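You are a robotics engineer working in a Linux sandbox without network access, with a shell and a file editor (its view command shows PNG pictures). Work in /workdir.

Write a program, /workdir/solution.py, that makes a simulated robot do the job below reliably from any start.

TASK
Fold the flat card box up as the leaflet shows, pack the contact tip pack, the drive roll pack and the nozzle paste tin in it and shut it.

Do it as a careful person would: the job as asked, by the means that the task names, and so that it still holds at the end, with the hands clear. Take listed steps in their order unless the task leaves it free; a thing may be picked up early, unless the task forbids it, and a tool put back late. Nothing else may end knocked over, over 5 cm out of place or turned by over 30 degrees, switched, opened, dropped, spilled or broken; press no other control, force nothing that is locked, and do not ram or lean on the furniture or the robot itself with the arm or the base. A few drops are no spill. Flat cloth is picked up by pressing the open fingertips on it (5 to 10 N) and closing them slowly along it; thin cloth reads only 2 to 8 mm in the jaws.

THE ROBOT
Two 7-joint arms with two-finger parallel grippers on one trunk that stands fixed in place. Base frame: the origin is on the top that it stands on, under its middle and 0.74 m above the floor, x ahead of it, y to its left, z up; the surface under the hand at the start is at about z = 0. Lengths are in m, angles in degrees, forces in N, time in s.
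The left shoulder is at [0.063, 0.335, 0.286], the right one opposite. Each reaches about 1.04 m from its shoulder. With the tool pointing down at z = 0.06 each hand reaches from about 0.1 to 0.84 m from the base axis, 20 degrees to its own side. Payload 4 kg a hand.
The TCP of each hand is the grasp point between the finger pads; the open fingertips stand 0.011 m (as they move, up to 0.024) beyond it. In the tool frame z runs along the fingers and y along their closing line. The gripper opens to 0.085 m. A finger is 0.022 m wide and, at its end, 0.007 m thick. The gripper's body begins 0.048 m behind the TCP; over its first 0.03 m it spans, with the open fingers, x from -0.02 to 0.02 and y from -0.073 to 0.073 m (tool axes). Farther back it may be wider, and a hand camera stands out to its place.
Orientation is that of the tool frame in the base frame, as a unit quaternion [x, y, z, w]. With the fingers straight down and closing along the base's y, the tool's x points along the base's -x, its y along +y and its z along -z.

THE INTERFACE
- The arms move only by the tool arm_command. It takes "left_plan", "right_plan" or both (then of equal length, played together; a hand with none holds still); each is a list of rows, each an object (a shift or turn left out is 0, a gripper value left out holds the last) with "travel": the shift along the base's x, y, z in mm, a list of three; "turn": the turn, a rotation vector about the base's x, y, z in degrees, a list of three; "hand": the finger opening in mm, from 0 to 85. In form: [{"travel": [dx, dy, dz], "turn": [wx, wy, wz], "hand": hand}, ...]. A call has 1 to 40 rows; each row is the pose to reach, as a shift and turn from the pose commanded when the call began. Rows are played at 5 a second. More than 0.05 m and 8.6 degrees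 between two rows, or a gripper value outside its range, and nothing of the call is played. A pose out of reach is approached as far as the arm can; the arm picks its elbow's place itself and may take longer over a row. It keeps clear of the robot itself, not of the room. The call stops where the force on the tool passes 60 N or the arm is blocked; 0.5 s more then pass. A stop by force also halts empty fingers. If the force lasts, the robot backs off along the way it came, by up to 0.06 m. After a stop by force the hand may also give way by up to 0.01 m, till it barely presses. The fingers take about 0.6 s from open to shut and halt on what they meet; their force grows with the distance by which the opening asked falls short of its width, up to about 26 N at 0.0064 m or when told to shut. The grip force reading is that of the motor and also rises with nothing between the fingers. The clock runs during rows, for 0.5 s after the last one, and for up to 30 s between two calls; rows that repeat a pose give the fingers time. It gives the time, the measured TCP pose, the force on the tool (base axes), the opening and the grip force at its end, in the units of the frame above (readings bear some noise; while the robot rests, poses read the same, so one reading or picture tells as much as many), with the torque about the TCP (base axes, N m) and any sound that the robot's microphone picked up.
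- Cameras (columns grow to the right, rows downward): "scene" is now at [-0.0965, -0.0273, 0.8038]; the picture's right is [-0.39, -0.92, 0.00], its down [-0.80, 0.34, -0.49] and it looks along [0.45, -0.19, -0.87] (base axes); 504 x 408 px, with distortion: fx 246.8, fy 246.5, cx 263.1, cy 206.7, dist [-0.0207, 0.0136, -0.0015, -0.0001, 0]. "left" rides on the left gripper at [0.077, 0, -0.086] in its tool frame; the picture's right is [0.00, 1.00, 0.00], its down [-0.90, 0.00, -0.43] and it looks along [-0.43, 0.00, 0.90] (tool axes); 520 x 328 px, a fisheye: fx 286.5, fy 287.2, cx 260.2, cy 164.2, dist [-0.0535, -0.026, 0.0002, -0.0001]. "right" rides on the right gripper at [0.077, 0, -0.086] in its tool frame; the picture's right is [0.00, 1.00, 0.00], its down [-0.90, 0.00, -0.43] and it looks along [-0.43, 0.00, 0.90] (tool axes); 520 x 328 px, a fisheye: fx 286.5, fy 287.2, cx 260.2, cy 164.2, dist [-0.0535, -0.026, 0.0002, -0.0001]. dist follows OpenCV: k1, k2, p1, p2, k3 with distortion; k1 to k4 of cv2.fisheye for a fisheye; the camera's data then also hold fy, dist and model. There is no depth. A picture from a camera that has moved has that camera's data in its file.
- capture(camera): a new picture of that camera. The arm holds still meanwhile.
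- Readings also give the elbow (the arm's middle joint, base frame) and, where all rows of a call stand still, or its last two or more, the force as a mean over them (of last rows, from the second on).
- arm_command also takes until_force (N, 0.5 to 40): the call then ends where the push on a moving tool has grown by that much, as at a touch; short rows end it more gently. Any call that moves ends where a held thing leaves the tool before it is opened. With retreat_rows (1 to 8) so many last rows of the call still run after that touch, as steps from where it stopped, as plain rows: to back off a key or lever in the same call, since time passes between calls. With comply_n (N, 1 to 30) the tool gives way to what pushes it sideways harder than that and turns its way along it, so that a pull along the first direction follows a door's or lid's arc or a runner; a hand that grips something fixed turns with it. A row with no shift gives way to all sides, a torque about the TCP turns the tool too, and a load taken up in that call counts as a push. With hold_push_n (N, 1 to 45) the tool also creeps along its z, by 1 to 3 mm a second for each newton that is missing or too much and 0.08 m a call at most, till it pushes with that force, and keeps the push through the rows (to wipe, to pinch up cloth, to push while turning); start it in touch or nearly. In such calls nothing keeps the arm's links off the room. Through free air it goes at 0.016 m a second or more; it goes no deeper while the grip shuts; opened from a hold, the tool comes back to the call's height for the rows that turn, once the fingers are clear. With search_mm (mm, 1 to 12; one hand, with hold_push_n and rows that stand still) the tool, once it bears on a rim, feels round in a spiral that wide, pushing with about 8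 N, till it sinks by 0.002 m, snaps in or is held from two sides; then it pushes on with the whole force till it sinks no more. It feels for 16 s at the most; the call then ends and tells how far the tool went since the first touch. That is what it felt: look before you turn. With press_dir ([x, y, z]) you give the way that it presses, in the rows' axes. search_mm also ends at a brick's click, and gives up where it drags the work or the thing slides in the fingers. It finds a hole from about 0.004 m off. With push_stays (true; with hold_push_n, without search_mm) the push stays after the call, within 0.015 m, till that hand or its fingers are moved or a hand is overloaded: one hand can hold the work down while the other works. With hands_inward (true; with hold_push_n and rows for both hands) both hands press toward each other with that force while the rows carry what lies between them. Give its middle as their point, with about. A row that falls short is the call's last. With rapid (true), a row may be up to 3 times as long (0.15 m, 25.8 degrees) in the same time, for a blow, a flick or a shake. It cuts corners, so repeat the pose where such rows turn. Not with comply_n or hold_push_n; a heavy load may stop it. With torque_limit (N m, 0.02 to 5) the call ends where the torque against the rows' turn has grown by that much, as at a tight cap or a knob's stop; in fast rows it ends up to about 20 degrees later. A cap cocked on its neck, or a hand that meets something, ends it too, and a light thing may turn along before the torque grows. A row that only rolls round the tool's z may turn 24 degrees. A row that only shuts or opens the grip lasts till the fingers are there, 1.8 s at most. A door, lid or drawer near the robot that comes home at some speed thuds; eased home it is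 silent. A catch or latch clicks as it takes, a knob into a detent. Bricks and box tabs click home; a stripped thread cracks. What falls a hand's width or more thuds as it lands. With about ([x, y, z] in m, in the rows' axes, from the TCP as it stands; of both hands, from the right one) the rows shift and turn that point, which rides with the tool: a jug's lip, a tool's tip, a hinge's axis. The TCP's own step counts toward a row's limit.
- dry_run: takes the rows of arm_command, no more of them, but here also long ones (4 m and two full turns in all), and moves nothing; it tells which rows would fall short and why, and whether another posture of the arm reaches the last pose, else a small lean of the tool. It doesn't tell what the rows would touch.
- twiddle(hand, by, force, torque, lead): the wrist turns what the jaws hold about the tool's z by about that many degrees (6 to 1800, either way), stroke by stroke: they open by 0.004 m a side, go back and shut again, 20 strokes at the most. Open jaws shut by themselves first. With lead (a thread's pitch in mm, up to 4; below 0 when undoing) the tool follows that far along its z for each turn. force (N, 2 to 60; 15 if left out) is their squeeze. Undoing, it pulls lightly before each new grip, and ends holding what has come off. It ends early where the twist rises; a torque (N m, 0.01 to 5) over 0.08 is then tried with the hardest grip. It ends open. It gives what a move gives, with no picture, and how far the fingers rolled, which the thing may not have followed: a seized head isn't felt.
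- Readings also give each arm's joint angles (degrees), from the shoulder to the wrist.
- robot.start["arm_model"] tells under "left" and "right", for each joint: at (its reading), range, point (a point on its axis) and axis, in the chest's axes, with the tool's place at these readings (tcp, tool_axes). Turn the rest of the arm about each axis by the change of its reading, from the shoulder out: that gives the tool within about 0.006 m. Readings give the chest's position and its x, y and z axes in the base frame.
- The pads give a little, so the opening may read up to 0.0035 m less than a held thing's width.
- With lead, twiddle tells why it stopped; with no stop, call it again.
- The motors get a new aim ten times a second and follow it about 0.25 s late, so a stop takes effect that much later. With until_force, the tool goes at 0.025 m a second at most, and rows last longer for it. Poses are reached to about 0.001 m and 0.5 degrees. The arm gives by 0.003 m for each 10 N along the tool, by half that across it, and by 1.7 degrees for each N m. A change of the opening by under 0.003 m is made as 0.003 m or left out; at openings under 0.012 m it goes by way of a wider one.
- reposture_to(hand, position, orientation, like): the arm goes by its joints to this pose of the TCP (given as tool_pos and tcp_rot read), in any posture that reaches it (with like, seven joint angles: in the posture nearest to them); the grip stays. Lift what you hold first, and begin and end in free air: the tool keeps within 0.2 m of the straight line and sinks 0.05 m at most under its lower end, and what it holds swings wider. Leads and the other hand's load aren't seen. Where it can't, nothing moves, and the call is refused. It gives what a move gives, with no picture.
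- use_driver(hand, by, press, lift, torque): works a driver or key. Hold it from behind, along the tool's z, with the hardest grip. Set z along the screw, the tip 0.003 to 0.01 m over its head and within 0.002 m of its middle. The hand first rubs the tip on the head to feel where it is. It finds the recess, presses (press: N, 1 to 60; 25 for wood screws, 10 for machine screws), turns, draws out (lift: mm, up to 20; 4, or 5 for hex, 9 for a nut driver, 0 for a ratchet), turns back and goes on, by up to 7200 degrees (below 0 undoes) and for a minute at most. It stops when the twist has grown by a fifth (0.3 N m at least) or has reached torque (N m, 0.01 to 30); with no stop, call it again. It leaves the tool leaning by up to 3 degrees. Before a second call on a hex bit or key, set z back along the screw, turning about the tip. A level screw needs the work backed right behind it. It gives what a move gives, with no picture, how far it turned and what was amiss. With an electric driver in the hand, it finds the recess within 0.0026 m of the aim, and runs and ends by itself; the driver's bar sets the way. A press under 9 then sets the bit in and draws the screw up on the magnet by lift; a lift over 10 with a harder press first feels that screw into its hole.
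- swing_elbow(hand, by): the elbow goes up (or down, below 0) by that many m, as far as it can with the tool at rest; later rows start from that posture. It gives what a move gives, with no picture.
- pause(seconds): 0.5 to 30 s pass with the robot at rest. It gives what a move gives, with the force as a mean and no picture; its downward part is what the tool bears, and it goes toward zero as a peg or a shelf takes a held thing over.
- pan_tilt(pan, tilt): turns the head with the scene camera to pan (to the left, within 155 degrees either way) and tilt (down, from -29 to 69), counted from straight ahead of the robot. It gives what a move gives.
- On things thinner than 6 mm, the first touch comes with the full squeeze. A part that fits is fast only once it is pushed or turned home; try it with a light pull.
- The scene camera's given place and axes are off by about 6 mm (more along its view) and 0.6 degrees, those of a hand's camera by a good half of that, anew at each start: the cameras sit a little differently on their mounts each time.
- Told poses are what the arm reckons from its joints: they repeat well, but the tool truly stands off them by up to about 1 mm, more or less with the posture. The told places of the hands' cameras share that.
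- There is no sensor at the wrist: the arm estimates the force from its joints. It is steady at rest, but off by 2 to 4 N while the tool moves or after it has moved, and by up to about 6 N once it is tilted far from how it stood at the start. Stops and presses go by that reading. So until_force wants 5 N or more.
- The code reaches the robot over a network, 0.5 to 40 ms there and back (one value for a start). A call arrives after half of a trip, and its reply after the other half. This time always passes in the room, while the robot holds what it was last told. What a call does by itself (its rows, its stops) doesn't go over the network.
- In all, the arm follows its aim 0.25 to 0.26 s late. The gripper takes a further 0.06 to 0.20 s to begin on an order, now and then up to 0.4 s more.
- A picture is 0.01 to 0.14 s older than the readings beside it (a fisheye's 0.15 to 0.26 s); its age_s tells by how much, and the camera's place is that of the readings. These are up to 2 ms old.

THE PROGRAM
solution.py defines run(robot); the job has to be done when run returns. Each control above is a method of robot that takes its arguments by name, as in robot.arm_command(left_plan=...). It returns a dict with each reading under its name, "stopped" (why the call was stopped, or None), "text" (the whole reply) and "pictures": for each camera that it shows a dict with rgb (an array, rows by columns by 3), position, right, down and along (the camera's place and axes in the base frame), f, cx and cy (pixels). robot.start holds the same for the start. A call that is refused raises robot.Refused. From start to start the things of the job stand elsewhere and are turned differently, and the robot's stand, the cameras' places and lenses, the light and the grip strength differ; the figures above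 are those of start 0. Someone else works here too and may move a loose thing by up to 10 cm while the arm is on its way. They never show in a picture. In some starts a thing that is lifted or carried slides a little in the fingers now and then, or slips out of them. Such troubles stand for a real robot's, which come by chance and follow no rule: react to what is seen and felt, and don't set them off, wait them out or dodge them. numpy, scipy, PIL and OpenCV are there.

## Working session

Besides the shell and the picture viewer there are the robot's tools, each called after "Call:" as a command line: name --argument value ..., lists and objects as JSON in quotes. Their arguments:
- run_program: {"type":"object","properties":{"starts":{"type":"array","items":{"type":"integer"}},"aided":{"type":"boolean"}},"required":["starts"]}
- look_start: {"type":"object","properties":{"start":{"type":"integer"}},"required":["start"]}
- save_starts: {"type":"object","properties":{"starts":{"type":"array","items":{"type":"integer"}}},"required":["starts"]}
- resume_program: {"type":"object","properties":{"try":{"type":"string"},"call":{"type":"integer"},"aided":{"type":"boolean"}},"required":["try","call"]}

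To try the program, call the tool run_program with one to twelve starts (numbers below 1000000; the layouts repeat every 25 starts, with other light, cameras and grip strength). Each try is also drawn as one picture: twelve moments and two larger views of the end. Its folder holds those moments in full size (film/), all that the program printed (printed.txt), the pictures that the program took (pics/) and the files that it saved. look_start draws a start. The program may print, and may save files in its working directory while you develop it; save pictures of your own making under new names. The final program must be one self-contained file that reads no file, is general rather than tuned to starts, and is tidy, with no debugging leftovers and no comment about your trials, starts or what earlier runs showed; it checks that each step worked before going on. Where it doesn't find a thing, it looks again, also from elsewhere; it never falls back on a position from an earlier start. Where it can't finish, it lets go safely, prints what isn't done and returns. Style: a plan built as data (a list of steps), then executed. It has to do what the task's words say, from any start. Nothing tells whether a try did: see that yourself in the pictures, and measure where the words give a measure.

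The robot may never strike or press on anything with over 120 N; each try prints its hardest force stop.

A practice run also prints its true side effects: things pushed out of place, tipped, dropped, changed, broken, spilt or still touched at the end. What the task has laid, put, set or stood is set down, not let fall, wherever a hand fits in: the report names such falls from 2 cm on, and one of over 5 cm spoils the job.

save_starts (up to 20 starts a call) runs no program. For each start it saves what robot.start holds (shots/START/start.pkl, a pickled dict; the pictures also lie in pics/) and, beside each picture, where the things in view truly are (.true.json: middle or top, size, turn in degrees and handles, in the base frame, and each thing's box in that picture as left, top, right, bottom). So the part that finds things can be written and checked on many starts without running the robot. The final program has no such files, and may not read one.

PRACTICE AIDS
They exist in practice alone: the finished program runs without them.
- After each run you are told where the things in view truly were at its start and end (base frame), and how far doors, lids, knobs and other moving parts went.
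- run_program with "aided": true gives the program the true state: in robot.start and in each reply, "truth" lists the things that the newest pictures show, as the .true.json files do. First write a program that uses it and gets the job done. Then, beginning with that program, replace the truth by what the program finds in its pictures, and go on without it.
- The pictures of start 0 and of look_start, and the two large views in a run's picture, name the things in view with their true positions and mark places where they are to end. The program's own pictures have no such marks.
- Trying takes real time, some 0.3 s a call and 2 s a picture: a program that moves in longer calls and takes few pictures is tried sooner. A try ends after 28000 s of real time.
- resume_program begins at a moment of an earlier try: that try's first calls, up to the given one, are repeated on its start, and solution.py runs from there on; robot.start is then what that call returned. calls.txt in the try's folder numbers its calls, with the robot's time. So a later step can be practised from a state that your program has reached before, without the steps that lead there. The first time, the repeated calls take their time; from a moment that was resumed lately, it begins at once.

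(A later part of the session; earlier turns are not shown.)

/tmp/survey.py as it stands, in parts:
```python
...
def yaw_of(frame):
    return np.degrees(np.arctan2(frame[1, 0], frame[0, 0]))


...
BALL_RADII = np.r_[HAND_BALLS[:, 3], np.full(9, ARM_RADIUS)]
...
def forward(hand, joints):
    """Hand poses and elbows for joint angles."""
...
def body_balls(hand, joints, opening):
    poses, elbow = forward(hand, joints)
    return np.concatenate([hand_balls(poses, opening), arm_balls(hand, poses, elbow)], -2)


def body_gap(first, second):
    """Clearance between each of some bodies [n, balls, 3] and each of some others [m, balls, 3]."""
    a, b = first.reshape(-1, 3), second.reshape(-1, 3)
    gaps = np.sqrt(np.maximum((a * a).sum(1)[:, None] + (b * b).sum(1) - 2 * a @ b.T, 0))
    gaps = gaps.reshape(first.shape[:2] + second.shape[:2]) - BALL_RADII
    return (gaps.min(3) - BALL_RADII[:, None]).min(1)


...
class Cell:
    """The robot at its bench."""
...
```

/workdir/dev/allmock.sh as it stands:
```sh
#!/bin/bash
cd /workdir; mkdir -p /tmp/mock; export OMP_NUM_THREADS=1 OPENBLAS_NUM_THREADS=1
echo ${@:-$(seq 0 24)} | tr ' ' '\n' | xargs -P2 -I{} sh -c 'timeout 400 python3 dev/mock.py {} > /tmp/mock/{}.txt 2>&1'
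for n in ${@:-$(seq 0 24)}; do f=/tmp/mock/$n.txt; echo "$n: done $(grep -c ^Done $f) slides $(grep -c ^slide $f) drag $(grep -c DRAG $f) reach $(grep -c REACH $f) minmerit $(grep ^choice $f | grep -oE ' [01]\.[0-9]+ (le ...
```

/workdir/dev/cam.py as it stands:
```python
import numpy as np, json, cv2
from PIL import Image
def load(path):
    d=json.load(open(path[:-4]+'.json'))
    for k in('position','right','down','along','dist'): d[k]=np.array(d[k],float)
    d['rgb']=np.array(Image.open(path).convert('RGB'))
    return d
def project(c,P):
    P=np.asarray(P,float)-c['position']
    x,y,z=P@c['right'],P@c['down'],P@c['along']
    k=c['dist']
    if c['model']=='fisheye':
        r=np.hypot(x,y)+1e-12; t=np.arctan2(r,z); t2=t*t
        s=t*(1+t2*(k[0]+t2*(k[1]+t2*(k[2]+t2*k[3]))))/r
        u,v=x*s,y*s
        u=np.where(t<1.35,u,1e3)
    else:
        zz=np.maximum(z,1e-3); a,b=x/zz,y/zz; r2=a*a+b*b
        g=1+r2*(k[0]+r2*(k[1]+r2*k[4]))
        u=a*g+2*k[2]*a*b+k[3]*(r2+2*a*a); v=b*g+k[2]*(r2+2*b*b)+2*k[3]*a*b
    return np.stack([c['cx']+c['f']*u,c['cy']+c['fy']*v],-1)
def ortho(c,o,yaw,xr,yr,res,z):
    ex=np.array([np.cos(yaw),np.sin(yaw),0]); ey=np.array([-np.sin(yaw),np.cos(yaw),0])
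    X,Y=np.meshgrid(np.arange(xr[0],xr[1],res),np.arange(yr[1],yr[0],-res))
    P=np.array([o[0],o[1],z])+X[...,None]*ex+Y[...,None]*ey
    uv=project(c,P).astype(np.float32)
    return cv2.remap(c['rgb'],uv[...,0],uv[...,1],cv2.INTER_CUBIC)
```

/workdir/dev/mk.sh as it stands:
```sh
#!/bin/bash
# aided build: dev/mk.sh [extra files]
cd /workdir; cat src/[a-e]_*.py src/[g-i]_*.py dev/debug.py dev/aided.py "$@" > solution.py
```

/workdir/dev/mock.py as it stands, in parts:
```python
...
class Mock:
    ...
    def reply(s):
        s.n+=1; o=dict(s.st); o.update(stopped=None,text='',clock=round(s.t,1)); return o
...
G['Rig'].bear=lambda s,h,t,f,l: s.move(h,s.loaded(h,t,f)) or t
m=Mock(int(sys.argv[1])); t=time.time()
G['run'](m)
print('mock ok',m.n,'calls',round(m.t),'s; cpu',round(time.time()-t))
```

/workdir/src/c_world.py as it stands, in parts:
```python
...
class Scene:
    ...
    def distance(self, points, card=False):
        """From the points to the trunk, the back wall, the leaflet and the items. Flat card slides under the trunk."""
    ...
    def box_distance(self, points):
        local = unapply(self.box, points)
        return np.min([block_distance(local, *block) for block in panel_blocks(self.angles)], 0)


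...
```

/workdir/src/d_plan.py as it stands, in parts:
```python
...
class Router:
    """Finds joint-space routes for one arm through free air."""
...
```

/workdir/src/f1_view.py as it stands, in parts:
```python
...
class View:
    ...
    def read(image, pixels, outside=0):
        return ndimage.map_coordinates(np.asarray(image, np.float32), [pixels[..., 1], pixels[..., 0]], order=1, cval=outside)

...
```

```bash
cd /workdir; cat src/f1_view.py; cat dev/load.py dev/t_survey.py; cat dev/leaflets.txt
```

```text
# ---------------------------------------------------------------- pictures

TABLE_WARMTH, CARD_WARMTH = -0.235, 0.43     # log of red over blue, against neutral grey
WARMTH_BINS = np.linspace(-1, 1, 201)


class Camera:
    """What has been learned about one camera: its colour cast and how it sits on its mount."""

    def __init__(self, name):
        self.name, self.mount, self.votes = name, np.eye(4), np.zeros(len(WARMTH_BINS) - 1)

    def cast(self, warmths):
        """The warmth of neutral grey, told from where grey, table and card cluster in all pictures so far."""
        self.votes += np.histogram(warmths, WARMTH_BINS)[0]
        votes, casts = np.sqrt(ndimage.gaussian_filter1d(self.votes, 2)), np.arange(-0.16, 0.27, 0.005)
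        fit = sum(np.interp(casts + known, WARMTH_BINS[1:] - 0.005, votes) for known in (TABLE_WARMTH, 0, CARD_WARMTH))
        return casts[fit.argmax()]


class View:
    """One picture, with what its pixels look like."""

    def __init__(self, camera, picture, balls, radii):
        self.camera, self.lens = camera, picture
        self.told = pose(1000 * np.array(picture["position"]), np.column_stack([picture[k] for k in ("right", "down", "along")]))
        self.rgb = np.asarray(picture["rgb"], np.float32)
        red, green, blue = np.moveaxis(np.log(cv2.GaussianBlur(self.rgb, (0, 0), 0.7) + 2), -1, 0)
        self.light = np.exp(green) / np.percentile(np.exp(green), 85)
        cast = camera.cast((red - blue)[self.light > 0.4])
        self.warmth, self.green = red - blue - cast, green - (red + blue) / 2
        self.table = (np.abs(self.warmth + 0.3) < 0.15) & (np.abs(self.green) < 0.07) & (self.light > 0.25)
        self.card = (self.warmth > 0.24) & (self.warmth < 1.2) & (np.abs(self.green - 0.07) < 0.12) & (self.light > 0.1)
        self.hidden = self.covered(self.ball_rims(balls, radii))

    @property
    def frame(self):
        return self.told @ self.camera.mount

    def project(self, points, frame=None):
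        """Pixels for points in the base frame; far off the picture for points that are out of view."""
        x, y, z = np.moveaxis(unapply(self.frame if frame is None else frame, points), -1, 0)
        lens, k, off_axis = self.lens, self.lens["dist"], np.hypot(x, y) + 1e-9
        angle = np.arctan2(off_axis, z)
        if lens["model"] == "fisheye":
            square = angle * angle
            scale = angle * (1 + square * (k[0] + square * (k[1] + square * (k[2] + square * k[3])))) / off_axis
            u, v = x * scale, y * scale
        else:
            x, y = x / np.maximum(z, 1), y / np.maximum(z, 1)
            square = x * x + y * y
            scale = 1 + square * (k[0] + square * (k[1] + square * k[4]))
            u = x * scale + 2 * k[2] * x * y + k[3] * (square + 2 * x * x)
            v = y * scale + 2 * k[3] * x * y + k[2] * (square + 2 * y * y)
        return np.stack([np.where(angle < 1.02, lens["cx"] + lens["f"] * u, -999), lens["cy"] + lens["fy"] * v], -1)

    @staticmethod
    def read(image, pixels, outside=0):
        return ndimage.map_coordinates(np.asarray(image, np.float32), [pixels[..., 1], pixels[..., 0]], order=1, cval=outside)

    def at(self, image, points, outside=0):
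        return self.read(image, self.project(points), outside)

    def ball_rims(self, balls, radii):
        far = norm(balls - self.frame[:3, 3]) > radii + 25
        balls, radii = balls[far], radii[far]
        sight = unit(balls - self.frame[:3, 3])
        across = unit(np.cross(sight, self.frame[:3, 0] + 0.01))
        cosine, sine = cos_sin(np.arange(0, 360, 20)[:, None, None])
        return np.swapaxes(balls + radii[:, None] * (cosine * across + sine * np.cross(sight, across)), 0, 1)

    def covered(self, clouds):
        """The pixels inside the outlines of some clouds of points."""
        mask = np.zeros(self.light.shape, np.uint8)
        for cloud in clouds:
            pixels = self.project(cloud)
            pixels = pixels[pixels[:, 0] > -999].round().astype(np.int32)
            if len(pixels) > 2:
                cv2.fillConvexPoly(mask, cv2.convexHull(pixels), 1)
        return mask > 0


def seek(views, evidence, points, weights, origin, reach, swing):
    """The frame near the origin where weighted points gather most evidence, and the mean that they gather there."""
    size = norm(points).max()
    step = max(min(max(reach) / 4, size / 10), max(reach) / 20)
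    spin = min(np.degrees(step / size) * 1.7, 12)
    evidence = [np.asarray(image, np.float32) for image in evidence]
    xs, ys, yaws = [np.arange(-(limit // pitch), limit // pitch + 1) * pitch for limit, pitch in zip((*reach, swing), (step, step, spin))]
    while True:
        frames = grid_frames(origin, xs, ys, yaws).reshape(-1, 4, 4)
        scores = np.concatenate([sum(view.at(image, placed(part, points)) for view, image in zip(views, evidence)) @ weights
                                 for part in np.array_split(frames, len(frames) // 2000 + 1)])
        origin = frames[scores.argmax()]
        if step < 1.2:
            return origin, scores.max() / np.abs(weights).sum()
        step, spin = step / 2, spin / 2
        xs = ys = np.arange(-3, 4) * step
        yaws = np.arange(-3, 4) * spin if swing else [0]


def patch(xs, ys, z=0):
    return np.stack(np.broadcast_arrays(np.asarray(xs, float)[:, None], ys, z), -1).reshape(-1, 3)


def bench_points(scene, pitch, z=0):
    return apply(scene.bench, patch(*[np.arange(-half, half, pitch) for half in scene.bench_half], z))


def find_bench(views):
    """The frame and half sizes of the blue top. Its back is the long side along which the dark wall stands."""
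    steps = np.arange(-1300, 1300, 6)
    points = patch(steps, steps)
    votes = sum(view.at((2 * (view.table & (view.warmth < -0.17)) - 1) * ~view.hidden, points) for view in views)
    labels = ndimage.label(ndimage.binary_opening(votes.reshape(len(steps), -1) > 0.3, np.ones((7, 7))))[0].ravel()
    points = points[(labels > 0) & (np.bincount(labels)[labels] > 700)]
    if not len(points):
        raise Trouble("the bench is not in sight")

    def extent(yaw):
        return np.percentile(unapply(flat_pose(0, 0, yaw), points)[:, :2], (0.3, 99.7), axis=0) + vec(-4, 4)[:, None]

    yaw = min(np.arange(0, 90, 0.5), key=lambda yaw: np.diff(extent(yaw), axis=0).prod())
    yaw += 90 * np.diff(extent(yaw), axis=0).argmax()
    low, high = extent(yaw)
    middle, half = flat_pose(0, 0, yaw) @ flat_pose(*(low + high) / 2, 0), (high - low) / 2
    beyond = patch(np.linspace(-half[0], half[0], 40), half[1] + vec(30, 60))
    return min((middle, middle @ flat_pose(0, 0, 180)), key=lambda frame: np.nanmedian(
        [view.at(view.light, apply(frame, beyond), np.nan) for view in views])), half


def leaflet_points(xs, shares):
    """Points of the leaflet's face, by how far up it they are."""
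    return np.vstack([patch(xs, LEAFLET_FACE[0, 1:2] + share * (LEAFLET_FACE[2, 1] - LEAFLET_FACE[0, 1]), share * LEAFLET_FACE[2, 2])
                      for share in shares])


def find_leaflet(views, origin, reach, swing):
    """Fits the leaning board to the cream pixels, with bare table before it and beside it."""
    evidence = []
    for view in views:
        cream = np.clip((cv2.GaussianBlur(view.warmth, (0, 0), 1) - 0.02) / 0.03, -0.3, 1) * np.where(view.card, 0.3, 1)
        evidence.append(np.where(view.table | (view.light < 0.45), -1, cream) * ~view.hidden)
    across = np.linspace(-204, 204, 9)
    inside = np.vstack([leaflet_points(across, (0.02, 0.25, 0.5, 0.75, 0.98)), patch(across[[0, -1]], vec(0, 85))])
    outside = np.vstack([leaflet_points((-217, 217), np.linspace(0, 1, 7)), patch(across, vec(-104))])
    return seek(views, evidence, np.vstack([inside, outside]), np.r_[np.ones(len(inside)), -np.ones(len(outside))], origin, reach, swing)


def leaflet_cover(view, scene):
    corners = np.vstack([LEAFLET_FACE, LEAFLET_FACE[:2] * vec(1, -1, 1)]) * 1.03
    return view.covered([apply(scene.leaflet, np.vstack([np.linspace(a, b, 12) for a, b in product(corners, corners)]))])


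def face_points(angles, spacing):
    """Points spread over the faces of all panels, in the box frame, and the panel that each is on."""
    frames, grid = panel_frames(angles), patch(np.arange(-6, 7) * spacing, np.arange(-186, 318, spacing), CARD / 2)
    inside = (grid[:, :2] @ np.swapaxes(PANEL_SIDES[..., :2], 1, 2) - PANEL_SIDES[:, None, :, 2]).max(-1) < -0.5
    return np.vstack([apply(frames[name], grid[chosen]) for name, chosen in zip(PANELS, inside)])


def find_box(views, scene):
    """The place where the box, in its present shape, covers most card and least table."""
    evidence = [(view.card - 2.0 * view.table) * ~(view.hidden | leaflet_cover(view, scene)) for view in views]
    spots, points = bench_points(scene, 12), face_points(scene.angles, 22)
    card = np.array([view.at(image, spots) > 0.5 for view, image in zip(views, evidence)])
    if card.any(0).sum() < 30:
        raise Trouble("the box is not in sight")
    best, middle = np.argsort(-card.sum(1))[:2], pose(points.mean(0) * vec(1, 1, 0))
    found, _ = seek([views[k] for k in best], [evidence[k] for k in best], unapply(middle, points), np.ones(len(points)),
                    pose(np.median(spots[card.any(0)], 0)), (130, 130), 180)
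    return found @ np.linalg.inv(middle)


def item_colour(view, name):
    tint = ITEMS[name].tint
    return (tint[0] * view.warmth + tint[1] * view.green > tint[2]) & (view.light > 0.04)


def item_points(item, grow, z):
    """Points round an item, so far outside its outline."""
    half = item.size[:2] / 2 + grow
    if item.round:
        return np.column_stack([*(half[:, None] * cos_sin(np.arange(0, 360, 20))), np.full(18, z)])
    shares = np.linspace(-1, 1, 5)
    return np.vstack([patch(half[0] * shares, half[1] * vec(-1, 1), z), patch(half[0] * vec(-1, 1), half[1] * shares[1:-1], z)])


def find_item(views, scene, name, spots):
    """The item's frame, if a patch of its colour and size shows near one of the spots."""
    item = ITEMS[name]
    blind = [view.hidden | leaflet_cover(view, scene) for view in views]
    colours = [item_colour(view, name) & ~mask for view, mask in zip(views, blind)]
    votes = sum(view.at(ndimage.uniform_filter(colour * 1.0, 5), spots) for view, colour in zip(views, colours))
    if votes.max() < 0.15:
        return None
    start = np.median(spots[(norm(spots - spots[votes.argmax()]) < 50) & (votes > 0.3 * votes.max())], 0)
    near = [k for k, view in enumerate(views) if view.at(~blind[k], start[None])[0] > 0.5]
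    near = sorted(near, key=lambda k: norm(views[k].frame[:3, 3] - start))[:2]
    evidence = [np.where((views[k].table | views[k].card) & ~colours[k], -1, 1) * ~blind[k] for k in near]
    inside = np.vstack([item_points(item, grow, z) for grow, z in ((-2, item.size[2]), (-9, item.size[2]), (-2, 2))])
    outside = np.vstack([item_points(item, 3, z) for z in (0, item.size[2])])
    frame, score = seek([views[k] for k in near], evidence, np.vstack([inside, outside]),
                        np.r_[np.ones(len(inside)), np.full(len(outside), -0.5)], pose(start * vec(1, 1, 0)), (28, 28), 90 * (not item.round))
    return frame if score > 0.3 * len(near) else None
import sys,types,glob,pickle,json,time,numpy as np,cv2
sys.path.insert(0,'/workdir/dev')
M=types.ModuleType('sol'); sys.modules['sol']=M
for f in sorted(glob.glob('/workdir/src/*.py'))+['/workdir/dev/debug.py']: exec(compile(open(f).read(),f,'exec'),M.__dict__)
globals().update({k:v for k,v in M.__dict__.items() if not k.startswith('__')})
def records(d):
    out=[]
    with open(d+'/looks.pkl','rb') as f:
        while True:
            try: r=pickle.load(f)
            except Exception: return out
            r['pic']['rgb']=cv2.imdecode(r['pic']['rgb'],1); out.append(r)
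class FakeRobot:
    def __init__(s,reading): s.start=reading
def bodies(reading):
    rig=Rig(FakeRobot(reading)); return np.vstack([rig.body(h) for h in HANDS]+[TRUNK_BALLS[:,:3]]),np.r_[BALL_RADII,BALL_RADII,TRUNK_BALLS[:,3]]+3
def draw(im,view,pts,col,r=1):
    k=im.shape[0]/view.light.shape[0]
    for u,v in view.project(pts):
        if u>-900: cv2.circle(im,(int(round((u+.5)*k-.5)),int(round((v+.5)*k-.5))),r,col,-1)
def tile(ims,n,path='/workdir/pics/v.png'):
    h=max(i.shape[0] for i in ims); w=max(i.shape[1] for i in ims); S=np.zeros((h*((len(ims)+n-1)//n),w*n,3),np.uint8)
    for k,i in enumerate(ims): S[h*(k//n):h*(k//n)+i.shape[0],w*(k%n):w*(k%n)+i.shape[1]]=i
    cv2.imwrite(path,S[...,::-1])
exec(open('/workdir/dev/load.py').read())
import cam
ims=[]
for d in sys.argv[1:]:
    n=int(d.split('start')[1])%25; st=pickle.load(open(f'shots/{n}/start.pkl','rb')); C=Camera('scene'); B=bodies(st); t0=time.time()
    pics=[cam.load(f) for f in sorted(glob.glob(d+'/pics/*_scene.png'))[:6]]
    V=[View(C,p,*B) for p in pics]; T=read_truth(json.load(open(f'shots/{n}/pics/000_scene.true.json'))['things'])
    sc=Scene(); sc.bench,sc.bench_half=find_bench(V); t1=time.time()
    sc.leaflet,ls=find_leaflet(V,sc.bench,sc.bench_half-90,40); t2=time.time()
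    sc.box=find_box(V,sc); t3=time.time()
    f=lambda T:(round(T[0,3]),round(T[1,3]),float(round(yaw_of(T),1)))
    e=lambda a,b:'%.0f/%.0f'%(apart(a,b)[0],abs(wrap(2*(yaw_of(a)-yaw_of(b)))/2))
    its={k:find_item(V,sc,k,bench_points(sc,8,15)) for k in ITEMS}
    print(n,'bench',f(sc.bench),sc.bench_half,'leaf',f(sc.leaflet),round(ls,2),e(sc.leaflet,T['leaflet']) if 'leaflet' in T else '','box %.0f/%.1f'%apart(sc.box,T['box']),[e(v,T['items'][k]) if v is not None else None for k,v in its.items()],np.diff([t0,t1,t2,t3,time.time()]))
    v=max(V,key=lambda v:v.at(~v.hidden,apply(sc.leaflet,leaflet_points(np.linspace(-200,200,9),np.linspace(0,1,6)))).sum()); im=v.rgb.astype(np.uint8); im[v.hidden]//=2
    draw(im,v,apply(sc.leaflet,np.vstack([np.linspace(a,b,25) for a,b in zip(LEAFLET_FACE,np.roll(LEAFLET_FACE,1,0))])),(255,0,0)); draw(im,v,apply(sc.box,card_points({})),(0,255,0),0); ims.append(im)
tile(ims,3)
{1:(-142,268,89.5),13:(-219,-123,74),16:(-192,-156,86),17:(-184,-184,98),18:(-196,-142,99.5),20:(-162,282,77),9:(-202,-102,83)}
```

```bash
cd /workdir; python3 - <<'E'
s=open('dev/mock.py').read()
s=s.replace("m=Mock(int(sys.argv[1])); t=time.time()\nG['run'](m)\nprint('mock ok',m.n,'calls',round(m.t),'s; cpu',round(time.time()-t))","""_go=G['Cell'].go; import os; os.makedirs('/tmp/go',exist_ok=True); K=[0]
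def go(cell,*ways,**k):
    blob=pickle.dumps((cell.scene,{k:v for k,v in cell.rig.reading.items() if k not in('pictures','truth')},cell.rig.aim,ways))
    try: return _go(cell,*ways,**k)
    except G['Trouble']:
        K[0]+=1
        if K[0]==1: open(f'/tmp/go/{sys.argv[1]}.pkl','wb').write(blob)
        raise
if __name__=='__main__':
    G['Cell'].go=go
    m=Mock(int(sys.argv[1])); t=time.time()
    G['run'](m)
    print('mock ok',m.n,'calls',round(m.t),'s; cpu',round(time.time()-t))""")
open('dev/mock.py','w').write(s)
E
dev/mk.sh; time dev/allmock.sh 0 2 3 5 9 10 13 14 15 16 17 20 21 24 | cut -c1-60
```

```text
0: done 0 slides 1 drag 1 reach 0 minmerit  0.71 left |  the
2: done 4 slides 6 drag 0 reach 0 minmerit  0.78 right |  th
3: done 4 slides 6 drag 0 reach 0 minmerit  0.77 right |  th
5: done 7 slides 7 drag 0 reach 2 minmerit  0.43 right |  th
9: done 13 slides 10 drag 1 reach 0 minmerit  0.54 right |  
10: done 13 slides 7 drag 0 reach 1 minmerit  0.45 right |  
13: done 4 slides 2 drag 0 reach 0 minmerit  0.46 left |  th
14: done 8 slides 4 drag 0 reach 0 minmerit  0.43 right |  t
15: done 11 slides 6 drag 0 reach 0 minmerit  0.7 left |  th
16: done 11 slides 7 drag 0 reach 4 minmerit  0.49 right |  
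17: done 11 slides 6 drag 1 reach 0 minmerit  0.42 left |  t
20: done 11 slides 7 drag 1 reach 0 minmerit  0.48 right |  
21: done 2 slides 1 drag 1 reach 0 minmerit  0.7 right |  th
24: done 6 slides 7 drag 0 reach 0 minmerit  0.42 left |  th
real	4m13.448s
user	7m51.261s
sys	0m4.895s
```

```bash
cd /workdir; cat > dev/t_go.py <<'E'
import sys; sys.argv=sys.argv[:]; ns=sys.argv[1:]
exec(open('/workdir/dev/mock.py').read().split("_go=G")[0]); globals().update({k:v for k,v in G.items() if not k.startswith('__')})
def parts(r,q):
    b=body_balls(r.hand,q,r.opening); return [round(float(x)) for x in ((r.scene.distance(b)-BALL_RADII).min(),(r.scene.box_distance(b)-BALL_RADII).min(),body_gap(b[None],r.other_body[None]).min())]
_route=Router.route
def route(s,a,b):
    t=time.time(); r=_route(s,a,b)
    print('   route',s.hand,'OK %d'%len(r) if r else 'FAIL','%.1fs'%(time.time()-t),forward(s.hand,a)[0][:3,3].round(),a.round(),parts(s,a),'->',forward(s.hand,b)[0][:3,3].round(),b.round(),parts(s,b)) ; return r
Router.route=route
for n in ns:
    scene,reading,aim,ways=pickle.load(open(f'/tmp/go/{n}.pkl','rb')); m=Mock(int(n)); m.st.update(reading); m.start=m.reply()
    c=Cell(m); c.scene=scene; c.rig.aim=aim; print('==',n,[w.hand for w in ways],'box',scene.box[:2,3].round(),round(yaw_of(scene.box)))
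    try: c.go(*ways); print('  fine')
    except Trouble as t: print(' ',t)
E
python3 dev/t_go.py 0 2 3 5 9 10 13 14 21 | sed 's/\. / /g;s/\.\]/]/g;s/  */ /g' | cut -c1-200
```

```text
== 0 ['right', 'left'] box [ -1 -242] 45
 route right FAIL 0.0s [ 413 -554 261] [ -12 18 27 91 -8 73 -139] [37, 365, 54] -> [ -18 -260 85] [146 34 -27 134 21 59 -13] [26, 80, -14]
 route left OK 2 0.0s [ -41 -200 76] [ 93 42 0 86 -15 52 -84] [25, 73, 54] -> [ 108 -134 80] [ 71 33 -27 110 39 39 -79] [37, 77, 152]
 route right FAIL 1.9s [ 413 -554 261] [ -12 18 27 91 -8 73 -139] [37, 365, 152] -> [ -18 -260 85] [146 34 -27 134 21 59 -13] [26, 80, 95]
 route right OK 2 0.0s [ 413 -554 261] [ -12 18 27 91 -8 73 -139] [37, 365, 152] -> [ 361 -664 200] [ -13 32 55 93 -28 70 -154] [37, 350, 150]
 route left OK 2 0.0s [ 108 -134 80] [ 70 33 -29 110 41 39 -80] [37, 77, 150] -> [199 -98 200] [ 72 23 -0 93 0 64 -90] [37, 221, 160]
 route right FAIL 1.8s [ 361 -664 200] [ -13 32 55 93 -28 70 -154] [37, 350, 160] -> [ -18 -260 85] [146 34 -27 134 21 59 -13] [26, 80, 181]
 route left OK 2 0.0s [199 -98 200] [ 72 23 -0 93 -0 64 -90] [37, 221, 160] -> [ 108 -134 80] [ 71 33 -27 110 39 39 -79] [37, 77, 150]
 route right FAIL 1.8s [ 361 -664 200] [ -13 32 55 93 -28 70 -154] [37, 350, 150] -> [ -18 -260 85] [146 34 -27 134 21 59 -13] [26, 80, 95]
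 there is no free route for the arms
== 2 ['right'] box [ 191 -216] 28
 route left FAIL 1.7s [ 211 -144 80] [ 74 32 -0 107 5 30 74] [37, 38, 35] -> [-304 65 200] [144 23 0 93 -0 64 90] [37, 334, 458]
 route left FAIL 1.5s [ 211 -144 80] [ 74 32 -0 107 5 30 74] [37, 38, 35] -> [-199 142 200] [144 8 0 115 -0 57 90] [37, 281, 450]
 route left FAIL 1.7s [ 211 -144 80] [ 74 32 -0 107 5 30 74] [37, 38, 35] -> [-304 65 200] [144 23 0 93 -0 64 0] [37, 334, 463]
 route left FAIL 2.2s [ 211 -144 80] [ 74 32 -0 107 5 30 74] [37, 38, 35] -> [-199 142 200] [144 8 0 115 -0 57 0] [37, 279, 451]
 the left arm has no way to a resting place
== 3 ['right'] box [-110 -147] -144
 route left OK 4 0.4s [-165 -218 86] [ 95 53 -38 69 -148 -68 -79] [19, 35, 193] -> [199 -98 200] [ 72 23 -0 93 0 64 -90] [37, 215, 237]
 route right FAIL 3.0s [-165 -720 200] [ -85 32 55 93 -28 70 -154] [37, 350, 237] -> [-180 -198 86] [151 16 -0 134 0 30 -25] [37, 32, 177]
 route right FAIL 2.7s [-165 -720 200] [ -85 32 55 93 -28 70 -154] [37, 350, 237] -> [-180 -198 86] [151 16 -0 134 0 30 -25] [37, 32, 177]
 there is no free route for the arms
== 5 ['right'] box [ 299 -316] 35
 route left FAIL 2.1s [ 271 -269 80] [75 41 0 95 24 22 49] [37, 32, 38] -> [-304 65 200] [144 23 0 93 -0 64 90] [37, 433, 463]
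 route left FAIL 2.2s [ 271 -269 80] [75 41 0 95 24 22 49] [37, 32, 38] -> [-304 65 200] [144 23 0 93 -0 64 0] [37, 432, 469]
 route left FAIL 2.2s [ 271 -269 80] [75 41 0 95 24 22 49] [37, 32, 38] -> [-199 142 200] [144 8 0 115 -0 57 90] [37, 395, 455]
 route left FAIL 2.2s [ 271 -269 80] [75 41 0 95 24 22 49] [37, 32, 38] -> [-380 236 200] [147 26 -31 93 14 65 77] [37, 489, 514]
 the left arm has no way to a resting place
== 9 ['right'] box [ 233 -333] 24
 route left FAIL 1.2s [ 217 -371 90] [ 80 49 0 73 10 35 -21] [26, 42, 64] -> [-304 65 340] [144 19 0 73 -0 88 -90] [31, 452, 225]
 route left FAIL 1.2s [ 217 -371 90] [ 80 49 0 73 10 35 -21] [26, 42, 64] -> [-199 142 340] [144 1 0 95 -0 84 0] [37, 407, 261]
 route left OK 2 0.0s [ 217 -371 90] [ 80 49 0 73 10 35 -21] [26, 42, 64] -> [510 330 200] [-0 23 0 93 0 64 0] [37, 453, 520]
 route right FAIL 1.9s [-199 -518 340] [ 148 31 -108 95 29 95 140] [37, 305, 520] -> [ 33 156 87] [ 77 37 0 101 -34 47 -68] [37, 170, 112]
 route right FAIL 1.9s [-199 -518 340] [ 148 31 -108 95 29 95 140] [37, 305, 520] -> [ 33 156 87] [ 77 37 0 101 -34 47 -68] [37, 170, 112]
 there is no free route for the arms
== 10 ['right'] box [ 280 -212] 7
 route left FAIL 1.3s [ 366 -201 86] [60 51 0 64 -0 65 23] [37, 35, 190] -> [-304 65 340] [144 19 0 73 -0 88 -0] [37, 386, 527]
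 route left FAIL 1.7s [ 366 -201 86] [60 51 0 64 -0 65 23] [37, 35, 190] -> [-304 65 200] [144 23 0 93 -0 64 0] [37, 383, 532]
 route left FAIL 1.3s [ 366 -201 86] [60 51 0 64 -0 65 23] [37, 35, 190] -> [-304 65 340] [144 19 0 73 -0 88 90] [37, 386, 537]
 route left FAIL 1.6s [ 366 -201 86] [60 51 0 64 -0 65 23] [37, 35, 190] -> [-304 65 200] [144 23 0 93 -0 64 90] [37, 383, 533]
 the left arm has no way to a resting place
== 13 ['right', 'left'] box [ 236 -115] 165
 route right FAIL 0.0s [ 308 -173 87] [ 48 23 15 123 -3 42 44] [37, 35, 31] -> [ 261 -121 80] [ 35 23 0 125 -14 40 -39] [37, 52, -9]
 route left FAIL 2.0s [198 -53 80] [ 75 35 -0 100 7 56 115] [37, 37, 31] -> [ 52 -185 75] [ 78 47 -42 93 -126 -64 -37] [37, 46, 93]
 route right OK 2 0.0s [ 308 -173 87] [ 48 23 15 123 -3 42 44] [37, 35, 31] -> [ 13 -778 200] [ -61 32 55 93 -28 70 -154] [37, 346, 184]
 route left OK 2 0.0s [198 -53 80] [ 75 35 -0 100 7 56 115] [37, 37, 184] -> [159 26 340] [72 1 -0 95 0 84 90] [37, 286, 316]
 route right OK 3 0.3s [ 13 -778 200] [ -61 32 55 93 -28 70 -154] [37, 346, 316] -> [ 261 -121 80] [ 35 23 0 125 -14 40 -39] [37, 52, 124]
 route left FAIL 1.9s [159 26 340] [72 1 0 95 -0 84 90] [37, 286, 124] -> [ 52 -185 75] [ 78 47 -42 93 -126 -64 -37] [37, 46, 104]
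 route left FAIL 1.8s [159 26 340] [72 1 0 95 -0 84 90] [37, 286, 124] -> [ 52 -185 75] [ 78 47 -42 93 -126 -64 -37] [37, 46, 104]
 there is no free route for the arms
== 14 ['left', 'right'] box [ 248 -254] -177
 route left OK 2 0.0s [ 268 -219 80] [67 41 0 88 -6 40 25] [37, 37, 167] -> [ 208 -441 83] [77 57 0 57 -7 40 14] [37, 55, 31]
 route right FAIL 0.0s [ 288 -535 132] [-42 13 0 124 -0 43 45] [37, 54, 31] -> [ 400 -446 80] [-28 28 -0 114 -15 45 -47] [37, 47, 5]
 route right FAIL 0.0s [ 288 -535 132] [-42 13 0 124 -0 43 45] [37, 54, 31] -> [ 400 -446 80] [-28 28 -0 114 -15 45 -47] [37, 47, 5]
 route left OK 2 0.0s [ 208 -441 83] [77 57 0 57 -7 40 14] [37, 55, 31] -> [199 -98 340] [72 19 -0 73 0 88 -0] [37, 295, 146]
 route right OK 2 0.0s [ 288 -535 132] [-42 13 0 124 -0 43 45] [37, 54, 146] -> [-380 -424 200] [-133 32 55 93 -28 70 -154] [37, 335, 232]
 route left OK 2 0.0s [199 -98 340] [72 19 -0 73 0 88 0] [37, 295, 232] -> [ 208 -441 83] [77 57 0 57 -7 40 14] [37, 55, 108]
 route right FAIL 0.0s [-380 -424 200] [-133 32 55 93 -28 70 -154] [37, 335, 108] -> [ 400 -446 80] [-28 28 -0 114 -15 45 -47] [37, 47, 5]
 route right FAIL 0.0s [-380 -424 200] [-133 32 55 93 -28 70 -154] [37, 335, 108] -> [ 400 -446 80] [-28 28 -0 114 -15 45 -47] [37, 47, 5]
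 there is no free route for the arms
== 21 ['left', 'right'] box [ 291 -346] 32
 route left OK 2 0.0s [ 344 -334 80] [ 68 58 0 51 2 59 -101] [37, 38, 75] -> [ 246 -321 80] [ 71 52 0 63 -8 54 -144] [37, 59, 70]
 route right FAIL 0.0s [ 209 -433 84] [-41 24 5 130 -9 50 -5] [37, 36, 70] -> [ 488 -359 75] [ 3 42 0 90 10 65 -66] [33, 46, -4]
 route right FAIL 0.0s [ 209 -433 84] [-41 24 5 130 -9 50 -5] [37, 36, 70] -> [ 488 -359 75] [ 3 42 0 90 10 65 -66] [33, 46, -4]
 route left OK 2 0.0s [ 246 -321 80] [ 71 52 0 63 -8 54 -144] [37, 59, 70] -> [199 -98 200] [ 72 23 -0 93 0 64 -90] [37, 197, 189]
 route right OK 2 0.0s [ 209 -433 84] [-41 24 5 130 -9 50 -5] [37, 36, 189] -> [ 274 -568 200] [-48 8 -0 115 0 57 0] [37, 155, 179]
 route left OK 2 0.0s [199 -98 200] [ 72 23 -0 93 -0 64 -90] [37, 197, 179] -> [ 246 -321 80] [ 71 52 0 63 -8 54 -144] [37, 59, 106]
 route right FAIL 0.0s [ 274 -568 200] [-48 8 -0 115 -0 57 0] [37, 155, 106] -> [ 488 -359 75] [ 3 42 0 90 10 65 -66] [33, 46, -4]
 route right FAIL 0.0s [ 274 -568 200] [-48 8 -0 115 -0 57 0] [37, 155, 106] -> [ 488 -359 75] [ 3 42 0 90 10 65 -66] [33, 46, -4]
 there is no free route for the arms
```

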